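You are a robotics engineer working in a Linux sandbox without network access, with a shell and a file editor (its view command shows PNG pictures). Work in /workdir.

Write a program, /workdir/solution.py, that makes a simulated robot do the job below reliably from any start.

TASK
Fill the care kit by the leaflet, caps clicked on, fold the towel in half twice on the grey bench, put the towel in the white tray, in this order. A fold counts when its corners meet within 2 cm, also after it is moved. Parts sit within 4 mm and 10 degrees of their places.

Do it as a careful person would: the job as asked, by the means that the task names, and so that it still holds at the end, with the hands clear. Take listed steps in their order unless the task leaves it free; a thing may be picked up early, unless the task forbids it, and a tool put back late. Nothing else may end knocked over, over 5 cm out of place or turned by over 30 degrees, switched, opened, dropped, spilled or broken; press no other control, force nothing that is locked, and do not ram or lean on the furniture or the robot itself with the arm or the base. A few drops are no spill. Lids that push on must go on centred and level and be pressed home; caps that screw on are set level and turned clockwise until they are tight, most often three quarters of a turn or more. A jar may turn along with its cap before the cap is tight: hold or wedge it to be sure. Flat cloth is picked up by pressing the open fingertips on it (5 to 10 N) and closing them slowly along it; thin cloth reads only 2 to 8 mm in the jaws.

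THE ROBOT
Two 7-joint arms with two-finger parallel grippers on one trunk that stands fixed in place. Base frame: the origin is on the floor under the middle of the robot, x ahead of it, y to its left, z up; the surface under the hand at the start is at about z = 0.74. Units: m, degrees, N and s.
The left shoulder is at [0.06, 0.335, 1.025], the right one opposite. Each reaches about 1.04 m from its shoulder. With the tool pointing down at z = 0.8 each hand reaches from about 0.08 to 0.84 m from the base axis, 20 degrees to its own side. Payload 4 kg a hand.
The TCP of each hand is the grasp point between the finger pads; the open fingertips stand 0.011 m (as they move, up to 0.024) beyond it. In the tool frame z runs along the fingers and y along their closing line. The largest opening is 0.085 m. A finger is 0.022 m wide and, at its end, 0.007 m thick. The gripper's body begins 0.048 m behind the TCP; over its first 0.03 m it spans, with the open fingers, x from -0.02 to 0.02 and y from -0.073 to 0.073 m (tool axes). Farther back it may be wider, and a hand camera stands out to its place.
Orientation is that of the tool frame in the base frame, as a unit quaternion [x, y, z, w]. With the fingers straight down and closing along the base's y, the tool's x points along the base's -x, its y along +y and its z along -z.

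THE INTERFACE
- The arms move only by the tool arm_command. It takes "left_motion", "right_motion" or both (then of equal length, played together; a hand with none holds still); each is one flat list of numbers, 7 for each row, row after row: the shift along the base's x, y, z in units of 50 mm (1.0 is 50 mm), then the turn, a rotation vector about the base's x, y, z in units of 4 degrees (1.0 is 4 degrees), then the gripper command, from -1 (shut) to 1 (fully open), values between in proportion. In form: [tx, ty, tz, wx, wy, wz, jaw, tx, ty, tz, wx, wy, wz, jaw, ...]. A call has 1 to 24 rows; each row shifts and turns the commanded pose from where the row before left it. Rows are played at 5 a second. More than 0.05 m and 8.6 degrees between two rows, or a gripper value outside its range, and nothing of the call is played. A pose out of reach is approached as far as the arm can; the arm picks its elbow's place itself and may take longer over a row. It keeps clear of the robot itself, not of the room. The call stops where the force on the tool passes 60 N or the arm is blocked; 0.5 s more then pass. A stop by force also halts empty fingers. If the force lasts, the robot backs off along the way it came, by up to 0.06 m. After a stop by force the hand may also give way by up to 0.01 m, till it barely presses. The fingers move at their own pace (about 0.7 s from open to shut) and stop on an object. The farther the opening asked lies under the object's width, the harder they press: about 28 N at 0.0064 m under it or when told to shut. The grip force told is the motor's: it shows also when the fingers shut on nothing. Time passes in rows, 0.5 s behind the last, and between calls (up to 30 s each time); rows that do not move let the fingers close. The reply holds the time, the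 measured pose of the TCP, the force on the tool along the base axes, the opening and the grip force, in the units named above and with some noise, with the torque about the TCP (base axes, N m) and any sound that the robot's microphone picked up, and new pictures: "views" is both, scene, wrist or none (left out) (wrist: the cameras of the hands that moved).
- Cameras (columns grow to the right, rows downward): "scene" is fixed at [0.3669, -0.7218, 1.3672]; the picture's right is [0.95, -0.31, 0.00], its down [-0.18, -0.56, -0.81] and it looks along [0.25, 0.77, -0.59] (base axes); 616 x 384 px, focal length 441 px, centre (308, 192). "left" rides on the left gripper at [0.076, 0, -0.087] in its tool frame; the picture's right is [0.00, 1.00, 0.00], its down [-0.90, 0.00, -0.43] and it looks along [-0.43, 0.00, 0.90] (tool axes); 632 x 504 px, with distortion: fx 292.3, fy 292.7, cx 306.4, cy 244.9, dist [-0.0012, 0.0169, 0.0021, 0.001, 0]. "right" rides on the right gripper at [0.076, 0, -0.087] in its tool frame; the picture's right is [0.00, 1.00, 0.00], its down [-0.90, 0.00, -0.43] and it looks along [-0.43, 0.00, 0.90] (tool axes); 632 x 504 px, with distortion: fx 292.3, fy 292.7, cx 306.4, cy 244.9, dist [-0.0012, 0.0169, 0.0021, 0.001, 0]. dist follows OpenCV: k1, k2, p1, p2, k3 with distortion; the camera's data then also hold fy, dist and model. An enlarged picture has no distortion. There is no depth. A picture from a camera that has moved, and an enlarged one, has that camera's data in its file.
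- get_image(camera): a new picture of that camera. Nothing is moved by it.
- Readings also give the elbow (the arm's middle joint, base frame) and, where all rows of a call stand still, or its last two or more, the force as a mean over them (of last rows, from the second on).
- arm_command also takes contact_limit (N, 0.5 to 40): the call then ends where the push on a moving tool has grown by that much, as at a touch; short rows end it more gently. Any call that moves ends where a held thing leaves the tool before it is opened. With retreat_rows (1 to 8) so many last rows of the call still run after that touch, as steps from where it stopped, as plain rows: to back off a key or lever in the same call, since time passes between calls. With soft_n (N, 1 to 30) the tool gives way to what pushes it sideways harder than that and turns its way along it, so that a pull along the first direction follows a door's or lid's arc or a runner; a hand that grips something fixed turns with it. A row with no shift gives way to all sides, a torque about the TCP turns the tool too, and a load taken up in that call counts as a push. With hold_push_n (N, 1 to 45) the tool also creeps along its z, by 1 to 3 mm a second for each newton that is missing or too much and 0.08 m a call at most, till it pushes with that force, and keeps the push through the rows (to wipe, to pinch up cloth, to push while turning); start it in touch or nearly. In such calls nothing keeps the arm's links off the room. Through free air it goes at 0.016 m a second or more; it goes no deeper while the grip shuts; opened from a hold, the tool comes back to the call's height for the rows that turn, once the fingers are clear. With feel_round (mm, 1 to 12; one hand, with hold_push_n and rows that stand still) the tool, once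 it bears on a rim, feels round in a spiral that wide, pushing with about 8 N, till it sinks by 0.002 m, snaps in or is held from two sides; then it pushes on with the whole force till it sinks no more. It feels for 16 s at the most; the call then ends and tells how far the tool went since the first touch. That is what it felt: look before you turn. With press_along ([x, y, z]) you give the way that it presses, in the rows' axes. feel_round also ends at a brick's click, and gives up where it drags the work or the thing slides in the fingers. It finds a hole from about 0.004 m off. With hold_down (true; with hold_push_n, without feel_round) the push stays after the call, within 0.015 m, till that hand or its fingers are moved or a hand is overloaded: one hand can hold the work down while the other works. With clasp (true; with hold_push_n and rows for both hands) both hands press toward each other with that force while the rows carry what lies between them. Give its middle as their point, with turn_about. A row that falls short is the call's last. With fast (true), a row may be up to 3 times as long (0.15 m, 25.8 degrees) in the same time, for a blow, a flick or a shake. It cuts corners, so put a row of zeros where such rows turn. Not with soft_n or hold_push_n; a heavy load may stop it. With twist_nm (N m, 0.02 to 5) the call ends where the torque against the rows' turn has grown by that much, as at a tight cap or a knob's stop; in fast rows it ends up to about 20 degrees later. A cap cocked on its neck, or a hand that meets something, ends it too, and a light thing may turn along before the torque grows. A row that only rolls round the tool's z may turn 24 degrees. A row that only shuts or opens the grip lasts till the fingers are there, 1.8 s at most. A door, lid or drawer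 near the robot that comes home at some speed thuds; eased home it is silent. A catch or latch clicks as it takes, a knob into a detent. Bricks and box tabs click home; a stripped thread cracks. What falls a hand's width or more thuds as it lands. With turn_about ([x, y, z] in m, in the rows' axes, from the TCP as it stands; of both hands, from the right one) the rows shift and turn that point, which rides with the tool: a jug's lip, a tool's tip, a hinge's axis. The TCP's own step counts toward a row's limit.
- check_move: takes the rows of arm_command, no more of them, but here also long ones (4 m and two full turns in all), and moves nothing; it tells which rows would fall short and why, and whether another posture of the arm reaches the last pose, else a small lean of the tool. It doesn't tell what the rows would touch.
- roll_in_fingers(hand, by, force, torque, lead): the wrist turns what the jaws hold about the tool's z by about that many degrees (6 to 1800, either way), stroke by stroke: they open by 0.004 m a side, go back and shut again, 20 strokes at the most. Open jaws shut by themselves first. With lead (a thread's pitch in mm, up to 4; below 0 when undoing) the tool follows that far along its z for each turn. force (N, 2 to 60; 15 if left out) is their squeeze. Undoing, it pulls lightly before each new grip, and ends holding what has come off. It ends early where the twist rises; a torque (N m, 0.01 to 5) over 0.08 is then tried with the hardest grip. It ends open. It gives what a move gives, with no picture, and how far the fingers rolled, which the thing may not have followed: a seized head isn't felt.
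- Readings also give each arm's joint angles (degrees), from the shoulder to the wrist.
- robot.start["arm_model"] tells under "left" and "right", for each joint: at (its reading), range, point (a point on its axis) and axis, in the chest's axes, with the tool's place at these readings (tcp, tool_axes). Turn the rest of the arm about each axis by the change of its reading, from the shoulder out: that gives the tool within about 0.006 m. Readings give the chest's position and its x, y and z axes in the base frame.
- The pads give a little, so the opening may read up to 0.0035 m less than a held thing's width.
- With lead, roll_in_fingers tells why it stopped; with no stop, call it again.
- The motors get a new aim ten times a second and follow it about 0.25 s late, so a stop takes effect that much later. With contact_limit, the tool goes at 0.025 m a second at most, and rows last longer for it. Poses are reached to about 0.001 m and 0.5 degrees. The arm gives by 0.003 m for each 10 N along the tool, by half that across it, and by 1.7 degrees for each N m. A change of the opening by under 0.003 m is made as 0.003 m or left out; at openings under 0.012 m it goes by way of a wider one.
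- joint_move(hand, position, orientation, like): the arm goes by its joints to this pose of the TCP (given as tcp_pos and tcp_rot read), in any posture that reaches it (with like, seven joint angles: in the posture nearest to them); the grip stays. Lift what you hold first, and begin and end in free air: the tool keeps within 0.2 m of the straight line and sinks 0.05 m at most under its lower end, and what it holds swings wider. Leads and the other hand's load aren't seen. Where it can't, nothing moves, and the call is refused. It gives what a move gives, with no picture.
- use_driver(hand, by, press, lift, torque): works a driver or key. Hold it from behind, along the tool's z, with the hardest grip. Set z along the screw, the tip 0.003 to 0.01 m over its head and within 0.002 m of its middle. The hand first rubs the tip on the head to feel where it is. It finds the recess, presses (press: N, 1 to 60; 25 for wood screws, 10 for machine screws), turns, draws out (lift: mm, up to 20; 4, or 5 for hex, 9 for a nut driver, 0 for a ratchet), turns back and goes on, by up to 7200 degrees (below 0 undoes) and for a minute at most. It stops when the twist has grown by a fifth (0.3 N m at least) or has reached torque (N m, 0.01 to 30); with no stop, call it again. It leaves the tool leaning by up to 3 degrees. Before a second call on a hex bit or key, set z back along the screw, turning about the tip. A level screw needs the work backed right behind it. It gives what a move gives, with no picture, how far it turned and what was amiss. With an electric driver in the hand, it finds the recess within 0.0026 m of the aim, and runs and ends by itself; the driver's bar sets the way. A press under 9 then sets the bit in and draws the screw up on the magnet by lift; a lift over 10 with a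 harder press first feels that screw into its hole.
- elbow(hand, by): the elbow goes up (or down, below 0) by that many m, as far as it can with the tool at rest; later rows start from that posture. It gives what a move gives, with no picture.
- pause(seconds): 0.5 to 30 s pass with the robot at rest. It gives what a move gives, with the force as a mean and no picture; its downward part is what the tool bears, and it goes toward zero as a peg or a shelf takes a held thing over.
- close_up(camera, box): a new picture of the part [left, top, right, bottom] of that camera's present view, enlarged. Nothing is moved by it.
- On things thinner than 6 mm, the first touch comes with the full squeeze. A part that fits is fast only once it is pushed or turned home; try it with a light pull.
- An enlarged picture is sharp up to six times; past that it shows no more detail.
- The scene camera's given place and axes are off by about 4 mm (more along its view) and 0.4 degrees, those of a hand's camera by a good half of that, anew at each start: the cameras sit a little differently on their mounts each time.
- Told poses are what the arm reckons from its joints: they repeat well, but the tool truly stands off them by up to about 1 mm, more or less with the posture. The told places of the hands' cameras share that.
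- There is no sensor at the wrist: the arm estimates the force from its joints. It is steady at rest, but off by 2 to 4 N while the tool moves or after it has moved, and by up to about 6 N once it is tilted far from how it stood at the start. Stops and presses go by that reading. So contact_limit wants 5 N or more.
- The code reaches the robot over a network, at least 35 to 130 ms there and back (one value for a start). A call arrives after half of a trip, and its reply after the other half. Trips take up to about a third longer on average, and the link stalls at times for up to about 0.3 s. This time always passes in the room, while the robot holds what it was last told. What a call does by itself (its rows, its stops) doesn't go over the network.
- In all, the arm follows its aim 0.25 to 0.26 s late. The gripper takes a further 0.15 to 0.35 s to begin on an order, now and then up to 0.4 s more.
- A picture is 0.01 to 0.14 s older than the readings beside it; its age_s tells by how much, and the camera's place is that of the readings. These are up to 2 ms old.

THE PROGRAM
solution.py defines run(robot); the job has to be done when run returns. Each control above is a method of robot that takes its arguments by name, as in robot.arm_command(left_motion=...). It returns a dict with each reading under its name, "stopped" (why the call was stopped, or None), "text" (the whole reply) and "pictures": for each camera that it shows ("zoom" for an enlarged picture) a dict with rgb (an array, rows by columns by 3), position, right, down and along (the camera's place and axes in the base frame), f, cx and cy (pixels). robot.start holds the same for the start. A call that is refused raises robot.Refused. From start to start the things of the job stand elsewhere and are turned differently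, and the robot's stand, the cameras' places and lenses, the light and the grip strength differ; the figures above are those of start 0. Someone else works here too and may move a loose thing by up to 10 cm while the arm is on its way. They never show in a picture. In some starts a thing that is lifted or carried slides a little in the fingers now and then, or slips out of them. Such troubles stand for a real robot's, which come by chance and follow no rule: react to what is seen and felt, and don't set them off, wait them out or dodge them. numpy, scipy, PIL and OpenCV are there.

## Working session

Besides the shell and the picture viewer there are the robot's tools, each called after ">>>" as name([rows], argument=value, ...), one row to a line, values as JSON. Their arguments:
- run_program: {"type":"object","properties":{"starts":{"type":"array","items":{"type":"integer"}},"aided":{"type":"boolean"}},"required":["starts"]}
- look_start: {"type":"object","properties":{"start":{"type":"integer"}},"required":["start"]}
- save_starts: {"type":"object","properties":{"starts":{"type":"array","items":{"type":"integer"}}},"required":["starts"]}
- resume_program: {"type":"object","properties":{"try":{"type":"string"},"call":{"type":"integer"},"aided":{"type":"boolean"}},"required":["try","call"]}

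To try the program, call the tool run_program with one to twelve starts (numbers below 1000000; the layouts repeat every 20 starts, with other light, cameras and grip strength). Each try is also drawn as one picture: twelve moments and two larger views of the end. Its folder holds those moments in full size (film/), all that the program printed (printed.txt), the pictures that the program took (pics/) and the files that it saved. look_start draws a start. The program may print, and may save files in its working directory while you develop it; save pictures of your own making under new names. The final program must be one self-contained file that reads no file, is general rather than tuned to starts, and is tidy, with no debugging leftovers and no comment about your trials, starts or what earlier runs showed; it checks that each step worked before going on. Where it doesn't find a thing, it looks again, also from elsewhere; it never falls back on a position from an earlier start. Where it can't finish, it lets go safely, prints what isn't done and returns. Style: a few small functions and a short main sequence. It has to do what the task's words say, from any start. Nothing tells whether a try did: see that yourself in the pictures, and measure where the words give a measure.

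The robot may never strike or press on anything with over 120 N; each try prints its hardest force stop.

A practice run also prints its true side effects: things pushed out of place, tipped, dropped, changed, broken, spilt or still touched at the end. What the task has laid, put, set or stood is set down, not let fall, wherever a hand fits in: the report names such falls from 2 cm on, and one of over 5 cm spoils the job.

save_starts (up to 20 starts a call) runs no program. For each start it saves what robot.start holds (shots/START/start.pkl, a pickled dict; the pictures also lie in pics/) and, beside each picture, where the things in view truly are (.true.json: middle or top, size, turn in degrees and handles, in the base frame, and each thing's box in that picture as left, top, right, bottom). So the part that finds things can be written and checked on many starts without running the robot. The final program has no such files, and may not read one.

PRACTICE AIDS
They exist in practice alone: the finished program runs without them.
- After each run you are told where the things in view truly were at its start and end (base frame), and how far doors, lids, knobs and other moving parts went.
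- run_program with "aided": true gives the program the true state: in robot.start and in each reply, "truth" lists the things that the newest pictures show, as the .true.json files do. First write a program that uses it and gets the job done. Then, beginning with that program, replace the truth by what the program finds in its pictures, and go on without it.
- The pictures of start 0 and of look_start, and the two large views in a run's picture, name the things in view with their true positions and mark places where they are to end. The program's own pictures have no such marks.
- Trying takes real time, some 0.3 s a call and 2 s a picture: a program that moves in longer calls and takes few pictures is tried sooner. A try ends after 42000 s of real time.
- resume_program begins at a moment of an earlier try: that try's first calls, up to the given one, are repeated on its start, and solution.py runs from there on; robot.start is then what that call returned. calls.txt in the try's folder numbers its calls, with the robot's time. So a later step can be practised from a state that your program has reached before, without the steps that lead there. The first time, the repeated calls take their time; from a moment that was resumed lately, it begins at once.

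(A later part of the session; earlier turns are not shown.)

```bash
cd /workdir; cat src/d_fold.py
```

```text
class Pinches:
    """Both hands upright on a line of the towel. The line's angle is the bearing from the right hand to the left."""
    length, widest = TOWEL_SIDE - BITE, 0.4

    def __init__(self, centre, angle, span, end_centre):
        self.span, self.turn, self.room = span, {}, 0.155
        for hand in HANDS:
            ends = [(a, easy_yaw(hand, self.point(hand, c, a))) for c, a in ((centre, angle), (end_centre, 90))]
            twist = {turn: max(abs(a + turn - easy) for a, easy in ends) for turn in range(-360, 541, 180)}
            outward = [turn for turn in twist if (turn % 360 == 180) == (hand == "left") and twist[turn] < 140]
            turn = min(outward or twist, key=twist.get)
            self.turn[hand] = min([turn + skew for skew in (0, 15, -15, 30, -30, 45, -45)], key=lambda t: max(
                18, np.linalg.norm(level_pose(hand, self.point(hand, centre, angle), 0.0, angle + t, BITE)[4:6])))
            self.room = self.room if outward else 0.22

    def point(self, hand, centre, angle):
        return centre + SIDE[hand] * self.span / 2 * heading(angle)

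    def poses(self, centre, angle, up, opening=0.0, tilt=(0.0, 0.0)):
        """The hands lean apart as they need room."""
        apart = np.clip((self.room - self.span) * 160, 0, 18)
        return {h: level_pose(h, self.point(h, centre, angle), up, angle + turn, opening,
                              tilt - SIDE[h] * apart * heading(angle + turn) * np.sign(heading(turn)[0]))
                for h, turn in self.turn.items()}

    def hanging(self, x, y, up):
        return self.poses(np.array([x, y - 0.4 * max(0.26 - self.span, 0.0)]), 90, up, tilt=X * np.clip((x - 0.26) * 200, -20, 0))


class Faces:
    """Both hands on the corners of an edge, which they hold from the sides by its faces."""
    length, widest = TOWEL_SIDE - AHEAD, TOWEL_SIDE - 2 * DEPTH + 0.016

    def __init__(self, span):
        self.span = min(span, TOWEL_SIDE - 2 * DEPTH - 0.012)

    def poses(self, centre, angle, up, turned):
        """The hands roll, so that the towel leaves them ahead (turned 0), downward (1) or backward (2)."""
        tilt = TILT + np.interp(turned, [0.0, 1.0, 1.5], [0, 10, -5])
        return {h: easy_face_pose(h, centre + SIDE[h] * self.span / 2 * heading(angle), up, angle - 90, tilt, 80 * turned, 8 * turned)
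                for h in HANDS}

    def hanging(self, x, y, up):
        return self.poses(np.array([x, y]), 90, up, 1.0)

    def flat(self, centre):
        return self.poses(centre + 0.118 * X, 90, 0.018, 1.4)


def drawn_back(p, way, rise, upright):
    """The leant hand with its fingertips drawn back level and raised, and leant less by upright degrees."""
    new = np.r_[p[:4], p[4:6] - upright * unit(p[4:6]), p[6]]
    return changed(new, fingertip(p) + at_height(-way * unit(p[4:6]), rise) - fingertip(new))


def laying_way(centre, angle, swerve, tilts):
    """Poses of the right hand, which holds the folded towel by its corners, from over the tray's empty part till it lies there.
    The towel is drawn out along its diagonal, far enough to leave no pleat, and swerves to pass clear of the parts in the foam."""
    end, draw = from_frame(np.r_[centre, angle], [-0.058, -0.047]), 0.182 * heading(angle + 45 + swerve)
    return [easy_face_pose("right", end + along * draw, 0.018 + 0.146 * rise, angle + 45 * turned, np.interp(turned, [0, 1], tilts), 90 * turned)
            for along, rise, turned in LAY]


class Towel:
    """Spreads, folds and stows the towel. The corners that the heap is pinched by stay creased; creased points to their side."""

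    def __init__(self, arms):
        self.arms = arms
        self.front = self.left = self.spot = None
        self.creased = np.zeros(2)
        self.flat = self.missed = False

    # ------------------------------------------------------------ looking

    def view(self, target, distance, yaw, lean=9.0, off_axis=16.5, outward=None, **others):
        """The left hand's picture of a place on the bench."""
        p = within_reach("left", view_pose(at_height(target, BENCH_Z), distance, yaw, lean, off_axis), outward)
        self.arms.move({"left": p, **others}, step=0.05, rest=1, views="wrist")
        return self.arms.seen("left")

    def survey_bench(self):
        """Measure the bench's front and left edges, and the left camera's mounting."""
        for target, yaw in (((0.42, 0.28), 270), ((0.35, 0.25), 180), ((0.45, 0.1), 270), ((0.45, 0.45), 270)):
            pictures = [self.view(target, 0.52, yaw)]
            guess = find_bench(pictures[0])
            if guess is None:
                continue
            pictures += [self.view(guess[:2] + place, 0.26, yaw, 0, 20, X)
                         for place, yaw in (((0.14, -0.05), 270), ((0.07, -0.1), 180), ((0.14, -0.06), 90))]
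            corner, mount, share = fit_edges(bench_edges, [dict(p, rgb=p["rgb"][..., 2:].repeat(3, axis=2)) for p in pictures],
                                             guess, np.zeros(6), 0.012)
            print("bench", corner.round(4).tolist(), (mount * 1000).round(1), round(share, 2))
            if share > 0.6:
                self.arms.mount["left"] = mount
                self.front, self.left = from_frame(corner, [0.0, -0.15])[0], from_frame(corner, [0.12, 0.0])[1]
                self.spot = np.array([np.clip(0.36, self.front + 0.035, self.front + 0.085) + TOWEL_SIDE / 2, self.left - 0.17])
                return
        raise Failed("the bench's edges were not found")

    def park(self, y):
        """The right hand's waiting pose. A twisted arm is brought there at once, from far enough back to swing clear of the leaflet."""
        arms, p = self.arms, pose([0.48, y, BENCH_Z + 0.28], 205)
        if arms.twisted("right"):
            here = arms.pose["right"]
            back = changed(here, [min(0.4 - here[0], 0.0), -0.04, 0.0], z=max(here[2], BENCH_Z + 0.23), opening=OPEN)
            arms.go("right", within_reach("right", back), step=0.05)
            arms.untwist("right", p)
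        return p

    def on_bench(self, places):
        return (places[..., 0] > self.front + 0.003) & (places[..., 1] < self.left - 0.003)

    def shape(self, picture, centre, half):
        """Outline and area of the towel round a place. Beyond the bench's edges, the floor is of a warm colour too."""
        plan = Plan(centre, half, 0.001, BENCH_Z + 0.003)
        return outline(plan, plan.draw(picture, warmth(picture)) > np.where(self.on_bench(plan.points), 0.45, 0.85))

    def shape_below(self, place, distance=0.24):
        """The towel's outline and area round a place, seen from straight above."""
        yaw = 90 if self.arms.pose["left"][3] < 150 else 270
        points, area = self.shape(self.view(place, distance, yaw, 0, 20, X), place, 0.17)
        self.note("find")
        if area < 0.002:
            raise Spoilt("the towel is not where it should be")
        return points, area

    def look(self, centre, room=0.0):
        """Outline and area of the towel, seen from above."""
        yaw = min((180, 270), key=lambda y: abs(y - self.arms.pose["left"][3]))
        picture = self.view(centre, 0.45, yaw, right=self.park(min(centre[1] - 0.38, -0.25) - room))
        self.arms.untwist("right")
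        return self.shape(picture, centre, 0.35)

    def locate(self):
        """The towel's outline and area from right above it. It is looked for where it is laid out, then round about."""
        for place in self.spot + [(0.0, -0.02), (0.0, -0.25), (0.2, 0.0), (-0.15, 0.0)]:
            points, area = self.look(place)
            if area > 0.004:
                middle = points.mean(axis=0)
                return self.look(middle) if np.linalg.norm(middle - place) > 0.08 else (points, area)
        raise Failed("the towel was not found on the bench")

    def find(self, corner, reach):
        """The corner as it is seen from straight above."""
        tip = tip_near(self.shape_below(corner.point(0.02, 0.02))[0], corner.place, heading(corner.angle - SIDE[corner.hand] * 45), reach)
        if tip is None:
            raise Spoilt("a corner is not where it should be")
        return Corner(corner.hand, tip.place, wrap(bearing(tip.inward) + SIDE[corner.hand] * 45))

    # ------------------------------------------------------------ handling cloth

    def sweep(self, poses, opening, sides):
        """Work the fingers slowly to an opening while one fingertip of each hand keeps its place."""
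        paths, steps = {}, int(max(abs(opening - p[6]) for p in poses.values()) / 0.007) + 1
        for h, p in poses.items():
            gaps = p[6] + np.clip(np.arange(-1, steps + 2) / steps, 0, 1) * (opening - p[6])
            sway = 0.0006 * rotation(p).apply([1.0, 0.0, 0.0])
            paths[h] = [changed(opened(p, gaps[k], sides[h]), sway * (k % 2), opening=gaps[k + 1]) for k in range(steps + 2)]
        if self.arms.play(paths):
            self.arms.move({h: path[-1] for h, path in paths.items()}, rest=2)

    def press(self, poses, force):
        """Set the fingertips down. Returns the poses in which they press with that force."""
        arms = self.arms
        arms.move({h: changed(p, 0.025 * UP) for h, p in poses.items()}, step=0.025, rest=2)
        free = {h: arms.force(h)[2] for h in poses}
        poses = {h: changed(p, -(0.001 + 0.0003 * force) * UP) for h, p in poses.items()}
        arms.move({h: changed(p, 0.012 * UP) for h, p in poses.items()}, poses, step=0.02, rest=2)
        return {h: changed(p, np.clip((arms.force(h)[2] - free[h] - force) * 0.0003, -0.003, 0.006) * UP) for h, p in poses.items()}

    def glide(self, *goals, speed=0.02, rest=0, **options):
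        """Move through the goals with a gentle start and stop, so that the towel does not swing."""
        hands = list(goals[0])
        nodes = np.array([[self.arms.pose[h] for h in hands]] + [[goal[h] for h in hands] for goal in goals])
        spans = np.abs(np.diff(nodes, axis=0))
        cost = np.maximum(np.linalg.norm(spans[..., :3], axis=-1) / speed,
                          (spans[..., 3] + np.linalg.norm(spans[..., 4:6], axis=-1)) / 8).max(axis=1)
        run = np.r_[0, np.cumsum(cost + 1e-6)]
        pace = np.r_[np.convolve(np.ones(int(np.ceil(run[-1]))), np.ones(4) / 4), np.zeros(rest)]
        reached = np.cumsum(pace) / pace.sum() * run[-1]
        return self.arms.play({h: [np.array([np.interp(r, run, column) for column in nodes[:, k].T]) for r in reached]
                               for k, h in enumerate(hands)}, **options)

    def gripping(self, hand):
        return self.arms.pose[hand][6] == 0.0 and self.arms.width(hand) > THICKNESS[1][0]

    def feels(self, hand, layers):
        """Whether what the fingers hold is as thick as so many layers."""
        return THICKNESS[layers][0] < self.arms.width(hand) < THICKNESS[layers][1]

    def carry(self, *goals, **options):
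        """Glide with the towel in every hand that moves."""
        why = self.glide(*goals, **options)
        if why or not all(map(self.gripping, goals[0])):
            raise Spoilt(why or "the towel is not in the fingers")

    def let_go(self, hands, opening):
        """Open the fingers, draw them back and go up."""
        arms = self.arms
        arms.move({h: changed(arms.pose[h], opening=opening) for h in hands}, rest=1)
        back = {h: within_reach(h, changed(arms.pose[h], -0.05 * rotation(arms.pose[h]).apply(UP))) for h in hands}
        arms.move(back, {h: within_reach(h, changed(p, 0.05 * UP)) for h, p in back.items()}, step=0.025)

    def withdraw(self, uppers, way=0.035, rise=0.003, upright=0.0):
        """Lift the upper fingers, which are on these sides, and draw the lower ones out from under the towel."""
        arms = self.arms
        self.sweep({h: arms.pose[h] for h in uppers}, 0.018, {h: -side for h, side in uppers.items()})
        back = {h: within_reach(h, drawn_back(arms.pose[h], way, rise, upright)) for h in uppers}
        arms.move(back, step=0.012)
        arms.move({h: within_reach(h, changed(p, 0.08 * UP)) for h, p in back.items()}, rest=1)
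        self.note("off")

    def put_down(self):
        """Let go of the towel, in the middle of the free part of the bench if the hands hold it up, and go up."""
        arms = self.arms
        shut = [h for h in HANDS if arms.pose[h][6] == 0.0]
        ends = [fingertip(arms.pose[h]) for h in shut if self.gripping(h)]
        if any(end[2] > BENCH_Z + 0.04 for end in ends):
            middle = np.mean(ends, axis=0)
            shift = at_height(self.spot - middle[:2], 0.0)
            self.glide(*[{h: within_reach(h, changed(arms.pose[h], step)) for h in shut} for step in (
                0.04 * UP, shift - 0.06 * np.r_[X, 0.0] + 0.04 * UP, shift + np.r_[0.06 * X, BENCH_Z + 0.05 - middle[2]])], speed=0.03)
        if shut:
            self.let_go(shut, 0.05)

    def push(self, stops, force):
        """Set the left hand's open fingertips on the towel and take it through the stops, each a dict of poses by hand."""
        arms, start = self.arms, stops[0]["left"]
        arms.go("left", changed(start, 0.1 * UP), step=0.05)
        arms.untwist("left")
        sunk = self.press({"left": start}, force)["left"][:3] - start[:3]
        self.glide(*[dict(stop, left=changed(stop["left"], sunk)) for stop in stops], speed=0.015)
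        arms.go("left", changed(stops[-1]["left"], 0.02 * UP), changed(stops[-1]["left"], 0.08 * UP), step=0.03)
        self.note("slid")

    def at_edge(self, x, out, up, opening, tilt=FLAT):
        """The left hand, held nearly flat, with the end of its lower pad so far out from the bench's left edge."""
        return face_pose("left", np.array([x, self.left + out]), up, 0.0, opening, tilt)

    def take_left(self, place, grip):
        """Wedge the left hand's lower finger under what droops over the left edge beside a corner's place, and shut.
        If what it gets is too thick or too thin, it lets go again. Returns whether it holds."""
        arms, x = self.arms, place[0] + grip.ahead
        clear, wedge = [[self.at_edge(x, out, up, 0.078, tilt) for out, up, tilt in way]
                        for way in (CLEAR_OF_EDGE, WEDGE if place[1] > self.left + 0.022 else SHORT_WEDGE)]
        arms.go("left", *clear, step=0.04)
        arms.go("left", *wedge, step=0.012, rest=1)
        self.note("under")
        self.sweep({"left": arms.pose["left"]}, 0.0, {"left": -1.0})
        arms.go("left", arms.pose["left"], rest=1)
        self.note("gripped")
        if self.feels("left", grip.layers):
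            return True
        self.sweep({"left": arms.pose["left"]}, 0.03, {"left": -1.0})
        arms.go("left", changed(arms.pose["left"], 0.02 * np.r_[Y, 0.0]), *clear[::-1], step=0.025)
        return False

    def pulled_corner(self, end, square):
        """Where a corner lies after it was pulled to a place beyond the left edge, and whether it can be gripped there.
        What droops is out of sight. The folded towel is measured by its inner side, for it slides off if it is pulled too far."""
< truncated lines 263-365 >
...ns, skip):
        """The best pair of tips that the hands can take and lay out, after skipping so many."""
        usable = []
        for _, grip in options[:12]:
            centre, angle, span, _ = grip.line()
            hold = Pinches(centre, angle, span, self.spot)
            ok = self.arms.reaches(*self.approach(hold, centre, angle), hold.poses(centre, angle, 0.0, BITE), *self.raised(hold, centre, angle))
            print("option", (centre * 1000).round().tolist(), round(angle), round(span, 3), hold.turn, ok)
            usable += [(grip, hold)] * ok
            if len(usable) > skip:
                break
        if not usable:
            raise Failed("the towel shows no edge that the hands can take")
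        return usable[-1]

    def comb(self, hold, flat=False):
        """Pull the hanging towel taut between the hands, and draw it onto the bench over the front edge, if flat then all of it."""
        arms, y, top = self.arms, self.spot[1], hold.length + 0.047
        self.note("lifted")
        before = hold.span - np.linalg.norm(fingertip(arms.pose["left"]) - fingertip(arms.pose["right"]))
        hold.span = min(hold.span + 0.12, hold.widest)
        arms.move(hold.hanging(self.front + 0.08, y, top), step=0.005, contact_limit=5)
        hold.span = before + np.linalg.norm(fingertip(arms.pose["left"]) - fingertip(arms.pose["right"])) - 0.005
        print("span", round(hold.span, 3))
        self.carry(hold.hanging(self.front + 0.06, y, top))
        end = hold.flat(self.spot) if flat else hold.hanging(self.spot[0] - TOWEL_SIDE / 2 + hold.length - 0.015, y, 0.055)
        self.carry(*[hold.hanging(self.front + x, y, up) for x, up in ((-0.035, top - 0.02), (-0.035, top - 0.11), (0.12, 0.09))], end, rest=1)
        self.note("drawn")

    def lay_out(self, grip, hold):
        """Pinch the towel up by two tips, comb it and let go. The inner fingers keep their place as they shut."""
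        arms = self.arms
        above, near = self.approach(hold, *grip.line()[:2])
        arms.move(above, step=0.05)
        for hand in HANDS:
            arms.untwist(hand)
        arms.move(near, step=0.05, rest=2, views="wrist")
        grip.ends = {h: t.quality > 0.1 and tip_near(self.shape(arms.seen(h), t.place, 0.16)[0], t.place, t.inward, 0.015) or t
                     for h, t in grip.ends.items()}
        centre, angle, hold.span, inward = grip.line()
        poses = self.press(hold.poses(centre, angle, PLY / 2, BITE, inward * np.degrees(PLY / BITE)), PRESS)
        self.note("pressed")
        self.sweep(poses, 0.0, {h: np.round(rotation(p).apply([0.0, 1.0, 0.0])[:2] @ inward * 0.7) for h, p in poses.items()})
        self.note("shut")
        hold.span -= 0.008
        self.carry(hold.poses(centre + inward * BITE / 2, angle, 0.04), speed=0.02)
        self.carry(*self.raised(hold, centre, angle), speed=0.04)
        self.creased = np.array([-inward, heading(angle)]) @ self.creased if self.creased.any() else X
        self.flat = False
        self.comb(hold)
        self.glide(hold.hanging(arms.pose["left"][0] + 0.02, self.spot[1], 0.005), rest=1)
        self.let_go(HANDS, 0.06)

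    def spread(self):
        """Lay the towel out till its near corners are clean. Returns them."""
        best, stalled, combed = 0.0, 0, False
        for _ in range(7):
            points, area = self.locate()
            self.note(f"look area {area:.4f}")
            best, stalled = max(best, area), 0 if area > best + 0.003 or area > 0.078 else stalled + 1
            found = [t for t in tips(points) if self.on_bench(t.place)]
            print([((t.place * 1000).round().tolist(), round(t.angle), round(float(t.quality), 2)) for t in found if t.angle < 125])
            corners = near_corners(points, area)
            if corners:
                return corners
            try:
                self.lay_out(*self.choose_grip(ranked(points, found, combed, self.creased), stalled // 2 % 2))
                combed = True
            except Spoilt as trouble:
                print("SPOILT", trouble)
                self.put_down()
                combed = False
        raise Failed("the towel could not be spread out")

    # ------------------------------------------------------------ folding

    def take_edge(self, left, right):
        """Take the near corners by their faces, the right one first, and lift the towel.
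        If the left hand gets no grip, the right one draws the towel back from the edge."""
        arms, grip = self.arms, CREASED if self.creased @ (X - Y) < -0.5 else CLEAN
        self.take_right(self.find(right, 0.03))
        self.note("right off")
        back = changed(arms.pose["right"], -0.01 * UP)
        try:
            next(place for place in self.pulls(self.find(left, 0.1), grip) if self.take_left(place, grip))
        except Spoilt:
            self.carry({"right": back}, rest=1)
            self.withdraw({"right": -1.0})
            raise
        self.note("left off")
        ends = [fingertip(arms.pose[h])[:2] for h in HANDS]
        hold = Faces(np.linalg.norm(ends[0] - ends[1]))
        centre, angle, top = np.mean(ends, axis=0), bearing(ends[0] - ends[1]), np.array([self.front + 0.08, self.spot[1]])
        self.carry({h: changed(arms.pose[h], 0.015 * UP) for h in HANDS}, hold.poses(centre, angle, 0.04, 0.0))
        self.note("held")
        self.carry(*[hold.poses(centre + share * (top - centre), angle + share * (90 - angle), up, turned)
                     for share, up, turned in ((0.3, 0.16, 0.8), (1.0, hold.length + 0.047, 1.0))], speed=0.04)
        return hold

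    def draw_out(self):
        """Bring the towel to lie flat with its far edge in the hands. Each pass swaps the near and the far edge;
        creased corners must be in the hands in the last one, so that they end up inside."""
        for _ in range(6):
            hold = self.take_edge(*self.spread())
            last = self.flat and self.creased[0] < 0.4
            self.creased, self.flat = self.creased * [-1, 1], True
            self.comb(hold, flat=not last)
            if last:
                return hold
            self.withdraw(SIDE)
        raise Spoilt("the towel does not stay flat")

    def first_fold(self, hold):
        """Lay the far edge, which the hands hold, onto the near one. If its corners are not clean, it is laid back.
        The hands stop short by what the corners creep on when they are let go."""
        arms, radius = self.arms, TOWEL_SIDE / 2 - AHEAD
        near = {h: fingertip(arms.pose[h])[:2] + (0.045 - hold.length) * X + SIDE[h] * 0.02 * Y for h in HANDS}
        uneven = (hold.span + 0.005 + 2 * DEPTH - TOWEL_SIDE) / 2

        def arc(turn):
            left, right = [near[h] + turn / 180 * creep * X for h, creep in zip(HANDS, (0.002, 0.01))]
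            along, ahead = unit(left - right), AHEAD + radius * (1 + heading(turn)[0])
            return hold.poses((left + right) / 2 - ahead * across(along) + uneven * along, bearing(along),
                              0.011 + 0.7 * radius * heading(turn)[1], np.interp(turn, [8, 45, 75, 170], [1.5, 1.0, 1.0, 0.0]))

        for turns, reach in (((45, 60, 75, 90, 105), 0.09), ((120, 140), 0.04)):
            self.carry(*map(arc, turns), rest=1, views="wrist")
            self.note("arc")
            seen = {h: outermost(self.shape(arms.seen(h), near[h], 0.16)[0], Corner(h, near[h], 0.0), reach) for h in HANDS}
            near = {h: place for h, (place, _) in seen.items()}
            self.note("near", seen)
        if max(gap for _, gap in seen.values()) > 0.013 or not 0.272 < np.linalg.norm(near["left"] - near["right"]) < 0.31 \
                or abs(uneven) > 0.008:
            self.carry(*map(arc, (120, 90, 60, 45)), hold.flat(self.spot), speed=0.03, rest=1)
            self.withdraw(SIDE)
            raise Spoilt("the corners are not clean")
        self.carry(arc(155), arc(168), arc(180), speed=0.012, rest=1)
        self.note("landed")
        self.withdraw(SIDE)

    def second_fold(self):
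        """Pull the left end over the bench's edge, grip it and peel it over onto the right end. Returns the corners there.
        It goes beyond them by what it creeps back later."""
        points, area = self.look(self.spot - 0.075 * X, 0.3)
        self.note("FOLD1")
        if not neat(points, area, TOWEL_SIDE):
            raise Spoilt("the first fold is askew")
        corners = quad(points)
        angle = bearing(corners[0] - corners[1]) - 90
        left = Corner("left", self.find(Corner("left", corners[0], angle), 0.03).place, angle)
        for end in self.pulls(left, STRIP):
            near = self.find(Corner("right", end - 0.285 * Y, 0.0), 0.05).place
            self.note("stack", near)
            if self.take_left(end, STRIP):
                break
        self.note("left off")
        start, corners = fingertip(self.arms.pose["left"])[:2], Corner("right", near, bearing(end - near) - 90)
        goal = corners.point(start[0] - end[0] - 0.002, end[1] - start[1] - 0.0065)
        way = [{"left": face_pose("left", start + share * (goal - start), up, share * corners.angle, 0.0, tilt)} for share, up, tilt in PEEL]
        self.carry(*way[:-4])
        self.carry(*way[-4:], speed=0.015, rest=1)
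        self.note("over")
        self.withdraw({"left": -1.0})
        return corners

    # ------------------------------------------------------------ stowing

    def check_folded(self, corners):
        """Look whether the towel is a neat square. Returns its corners as they are seen."""
        points, area = self.shape_below(corners.point(0.075, 0.075), 0.3)
        self.note("FOLD2")
        tip = tip_near(points, corners.place, heading(corners.angle + 45), 0.04)
        if not neat(points, area, TOWEL_SIDE / 2) or tip is None:
            raise Spoilt("the second fold is askew")
        return Corner("right", tip.place, (cv2.minAreaRect((points * 1000).astype(np.float32))[2] + 45) % 90 - 45)

    def pat(self, corners):
        """Press the folded towel's corners together with the shut fingertips."""
        self.push([{"left": level_pose("left", corners.point(0.018, 0.014), 4 * PLY, self.arms.pose["left"][3])}], 6.0)

    def pick_folded(self, corners):
        """Turn the folded towel's open side out over the left edge, and take it with the left hand. Returns the corners' place."""
        return next(place for place in self.pulls(Corner("left", corners.place, corners.angle + 90), SQUARE) if self.take_left(place, SQUARE))

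    def hand_over(self, place):
        """Lift the folded towel, whose corners lie at a place beside the left hand's fingers, and pass them to the right hand.
        Till that has them, the gripped edge is kept level, or the layers would part; then the corners are turned up.
        The right fingers slide up to the corners nearly shut, which straightens them."""
        arms = self.arms
        self.note("left off")
        start, top = fingertip(arms.pose["left"])[:2], np.array([max(0.4, self.front + 0.12), self.left - 0.22])
        self.carry(*[{"left": face_pose("left", start + share * (top - start), up, 0.0, 0.0, tilt, roll)} for share, up, tilt, roll in LIFT],
                   speed=0.025, rest=2)

        def both(turn, further):
            left, right = [face_pose(h, top, LIFT[-1][1] + turn / 900, 0.0, 0.0, tilt, 90) for h, tilt in zip(HANDS, (LIFT[-1][2] + turn, 88 - turn))]
            tips = fingertip(left) + rotation(left).apply([place[0] - start[0], 0.0, start[1] - place[1]])
            return {"left": left, "right": changed(right, tips + rotation(right).apply([STACK_GRIP[0] + further, 0.0, STACK_GRIP[1]]) - fingertip(right))}

        for further in (0.0, 0.008):
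            grip = both(0, further)["right"]
            before, below = [changed(grip, rotation(grip).apply([0.028, 0.0, z]), opening=0.07) for z in (-0.07, 0.0)]
            arms.go("right", before, step=0.05)
            self.note("offered")
            arms.go("right", below, step=0.02, rest=1)
            arms.go("right", changed(below, opening=0.016), rest=1)
            arms.go("right", changed(grip, opening=0.016), step=0.01, rest=1)
            self.note("combed")
            arms.go("right", grip, rest=1)
            self.note("right off")
            if self.feels("right", 4):
                self.carry(*[both(turn, further) for turn in (11, 22, 33, 43)])
                self.note("both")
                self.let_go(["left"], 0.03)
                arms.go("left", changed(arms.pose["left"], 0.12 * np.r_[Y, 0.0]))
                self.note("passed")
                return
            self.let_go(["right"], 0.07)
        raise Spoilt("the right hand did not get all layers")

    def choose_way(self, tray):
        """The easiest way into the tray's empty part. The right hand keeps off the foam's side, and if it can off the leaflet's;
        leant too far, it would touch the rim."""
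        centre = from_frame(tray, POCKET)
        easy, ways = easy_yaw("right", centre), []
        for side, tilts in itertools.product(SWERVE, LAY_TILTS):
            angle = easy - 157 + wrap(tray[2] + side - easy + 157)
            way = laying_way(centre, angle, SWERVE[side], tilts)
            strain = max(abs(stretch("right", p) - 0.48) for p in way) + max(abs(p[3] - easy) for p in way) / 1500
            lean = max(np.linalg.norm(p[4:6]) for p in way)
            ways.append((strain + 0.15 * max(heading(angle)[1], 0.0) + 0.03 * max(lean - 50, 0.0) - sum(tilts) / 200, way))
        for _, way in sorted(ways, key=lambda option: option[0]):
            if self.arms.reaches(*[{"right": p} for p in (*way, drawn_back(way[-1], *OUT_OF_TRAY))]):
                print("way", round(way[-1][3] - 180), np.round([np.linalg.norm(p[4:6]) for p in way]).tolist())
                return [{"right": p} for p in way]
        raise Spoilt("the tray is out of reach")

    def lay_in(self, tray):
        """Lay the towel that hangs in the right hand into the tray."""
        way = self.choose_way(tray)
        self.carry(way[0], speed=0.03, rest=2)
        self.note("overtray")
        self.carry(*way[1:], speed=0.018, rest=1)
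        self.note("laid")
        self.withdraw({"right": -1.0}, *OUT_OF_TRAY)

    def check_stowed(self, tray):
        """Look whether the towel lies in the tray's empty part as a neat square."""
        arms, centre = self.arms, from_frame(tray, POCKET)
        arms.go("right", within_reach("right", changed(arms.pose["right"], z=BENCH_Z + 0.17)))
        view = view_pose(at_height(centre, BENCH_Z), 0.3, arms.pose["right"][3], 0, 20)
        arms.go("right", within_reach("right", view), rest=1, views="wrist")
        points, area = self.shape(arms.seen("right"), centre, 0.14)
        self.note("END")
        if not neat(points, area, TOWEL_SIDE / 2) or np.abs(to_frame(tray, points) - POCKET).max() > 0.112:
            raise Failed("the towel does not lie neatly in the tray")
```

```bash
cd /workdir; sed -n 258,368p src/d_fold.py; cat src/e_main.py
```

```text
        return False

    def pulled_corner(self, end, square):
        """Where a corner lies after it was pulled to a place beyond the left edge, and whether it can be gripped there.
        What droops is out of sight. The folded towel is measured by its inner side, for it slides off if it is pulled too far."""
        ahead, aim = end.place
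        points = self.shape_below(end.point(0.02, 0.075 if square else 0.035), 0.3 if square else 0.24)[0]
        x = points[np.abs(points[:, 1] - self.left + 0.012) < 0.012, 0].min(initial=9.0) - (aim - self.left + 0.024) * heading(end.angle)[1]
        x = min(x, max(ahead, x - 0.012))
        beside = points[np.abs(points[:, 0] - x - 0.035) < 0.035, 1]
        y = beside.min(initial=9.0) + TOWEL_SIDE / 2 + 0.007 if square else beside.max(initial=-9.0)
        print("   edge", round(x - ahead, 3), "overhang", round(y - self.left, 3), round(beside.max(initial=-9.0) - self.left, 3))
        if abs(y - self.left) > 0.08 or abs(x - ahead) > 0.05:
            raise Spoilt("the towel's corner did not come along")
        if square and -0.01 < y - aim < 0.008:
            return np.array([x, (y + aim) / 2 - 0.002]), True
        if not square and self.left + 0.003 < y < aim + 0.013:
            return np.array([x, aim]), True
        return np.array([x, y + 0.004]), False

    def pulls(self, corner, grip):
        """Pull a corner out over the bench's left edge and yield its place, for each try at a grip.
        A right hand that holds the towel follows, with more slack each time."""
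        farthest = SHOULDER["left"][0] + np.sqrt(0.634 ** 2 - (self.left + 0.05) ** 2) - grip.ahead
        ahead = min(max(corner.place[0], 0.31, self.front + 0.05), farthest)
        for out, apart in zip(grip.overhangs, (0.262, 0.238, 0.22)):
            end = Corner("left", np.array([ahead, self.left + out]), grip.angle)
            stops = [{"left": pad_pose(c, grip.layers)} for c in (corner, end)]
            if self.gripping("right"):
                stops[0]["right"], stops[1]["right"] = self.arms.pose["right"], easy_face_pose("right", end.point(AHEAD, apart), 0.022, 0.0)
            self.push(stops, 6.0)
            place, ready = self.pulled_corner(end, grip is SQUARE)
            if ready:
                yield place
            corner = Corner("left", place, grip.angle)
        raise Spoilt("the left hand did not get the towel's edge")

    def hanging_tip(self, views, place):
        """The corner that hangs free near a place, as the right hand sees it from these views, or None."""
        arms, pictures, pixels = self.arms, [], []
        for view in views:
            arms.go("right", view, step=0.025, rest=2, views="wrist")
            self.note("flank")
            wide = arms.seen("right")
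            pictures.append(arms.close_up("right", wide, place, 0.07))
            mask = warmth(pictures[-1], bench_colour(wide)) > np.where(self.on_bench(sight_ends(pictures[-1])), 0.61, 0.85)
            pixels.append(lowest_point(pictures[-1], mask, place, 0.062))
        if any(pixel is None for pixel in pixels):
            return None
        tip, miss = triangulate(pictures, pixels, place)
        print("   flank", ((tip - place) * 1000).round().tolist(), round(miss * 1000, 1))
        self.note("tip", tip)
        return tip if miss < 0.004 and np.linalg.norm(tip - place) < 0.055 and tip[2] > BENCH_Z + 0.01 else None

    def take_right(self, corner):
        """The left hand pinches the right side edge up, and the right hand shuts on the corner that then hangs free.
        Its far finger keeps short of the cloth beyond the pinch. If that fails, the edge is set down again;
        the next try leaves a flap of another length."""
        arms, yaw = self.arms, 270 + corner.angle
        flap = FLAPS["missed" if self.missed else "creased" if self.creased @ (X + Y) < -0.5 else "clean"]
        pinch = touch_pose(corner.point(flap + BITE / 2, 0.028), PLY, yaw, (0.0, 0.0), BITE)
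        lifted = touch_pose(corner.point(flap - 0.005, 0.028), 0.06 + flap / 2, yaw, -35 * heading(corner.angle + 90), 0.0)

        def round_tip(tip, *shifts):
            def poses(back):
                p = face_pose("right", tip, 0.0, corner.angle, 0.0, 55, np.interp(tip[2] - lifted[2], [-0.04, -0.015], [-65, -10]), back)
                return [changed(p, tip + rotation(p).apply(np.add([AHEAD, 0.0, DEPTH], shift)) - fingertip(p), opening=0.07) for shift in shifts]
            return eased("right", poses)

        low = at_height(corner.point(flap - 0.04, -0.017), BENCH_Z + 0.035)
        wait, = round_tip(low, (0.03, 0.0, -0.13))
        arms.move({"left": changed(pinch, 0.08 * UP), "right": wait}, step=0.05)
        self.sweep(self.press({"left": pinch}, PRESS), 0.0, {"left": -1.0})
        pinched = arms.pose["left"]
        self.carry({"left": lifted})
        for aside in (0.0, 0.016, -0.016):
            tip = self.hanging_tip(round_tip(low, *[(-0.015, aside + y, -0.09) for y in (0.027, -0.027)]), low + [-0.005, -0.003, 0.033])
            if tip is None:
                continue
            narrower = np.clip((tip - fingertip(lifted)) @ rotation(wait).apply([0.0, 1.0, 0.0]) + 0.005, 0.0, 0.02)
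            before, grip = [changed(p, opening=p[6] - narrower) for p in round_tip(tip, *[(0.0, -narrower / 2, z) for z in (-0.05, 0.0)])]
            arms.go("right", before, grip, step=0.015, rest=1, contact_limit=15)
            arms.go("right", changed(grip, opening=0.0), rest=1)
            self.note("rightgrip")
            if self.feels("right", 1):
                self.missed = False
                self.let_go(["left"], 0.04)
                return self.carry({"right": easy_face_pose("right", corner.point(AHEAD - 0.01, DEPTH + 0.01), 0.022, corner.angle)})
            arms.go("right", grip, before, step=0.025)
        self.missed = not self.missed
        arms.go("right", wait, step=0.025)
        self.carry({"left": changed(pinched, 0.012 * UP)})
        raise Spoilt("the right hand did not get the corner")

    # ------------------------------------------------------------ spreading

    def raised(self, hold, centre, angle):
        """The way up from two pinches to where the towel hangs free."""
        top = np.array([self.front + 0.08, self.spot[1]])
        return [hold.poses(centre + share * (top - centre), angle + share * (90 - angle), up)
                for share, up in ((0.3, 0.16), (0.65, 0.26))] + [hold.hanging(*top, hold.length + 0.047)]

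    def approach(self, hold, centre, angle):
        """The way to just above two pinches."""
        poses = hold.poses(centre, angle, 0.1, BITE)
        return {h: within_reach(h, changed(p, at_height(0.03 * SIDE[h] * heading(angle), 0.08))) for h, p in poses.items()}, poses

    def choose_grip(self, options, skip):
        """The best pair of tips that the hands can take and lay out, after skipping so many."""
        usable = []
        for _, grip in options[:12]:


# ---------------------------------------------------------------- the job

def fold_and_stow(towel, kit, undone):
    """Fold the towel twice and lay it in the tray. What goes wrong is put down and begun anew."""
    towel.survey_bench()
    for _ in range(4):
        undone[:] = STEPS[1:]
        try:
            towel.first_fold(towel.draw_out())
            corners = towel.check_folded(towel.second_fold())
            towel.pat(corners)
            undone.pop(0)
            tray = kit.locate_tray()
            towel.hand_over(towel.pick_folded(corners))
            towel.lay_in(tray)
            towel.check_stowed(tray)
            return undone.clear()
        except Spoilt as trouble:
            print("Beginning anew:", trouble)
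            towel.put_down()
    raise Failed("the towel went wrong again and again")


def run(robot):
    arms = Arms(robot)
    kit, towel, undone = Kit(arms), Towel(arms), list(STEPS)
    try:
        kit.fill()
        undone.pop(0)
        fold_and_stow(towel, kit, undone)
    except (Failed, robot.Refused) as why:
        print(f"Not done: {', '.join(undone)} ({why}).")
        (kit if STEPS[0] in undone else towel).put_down()
```

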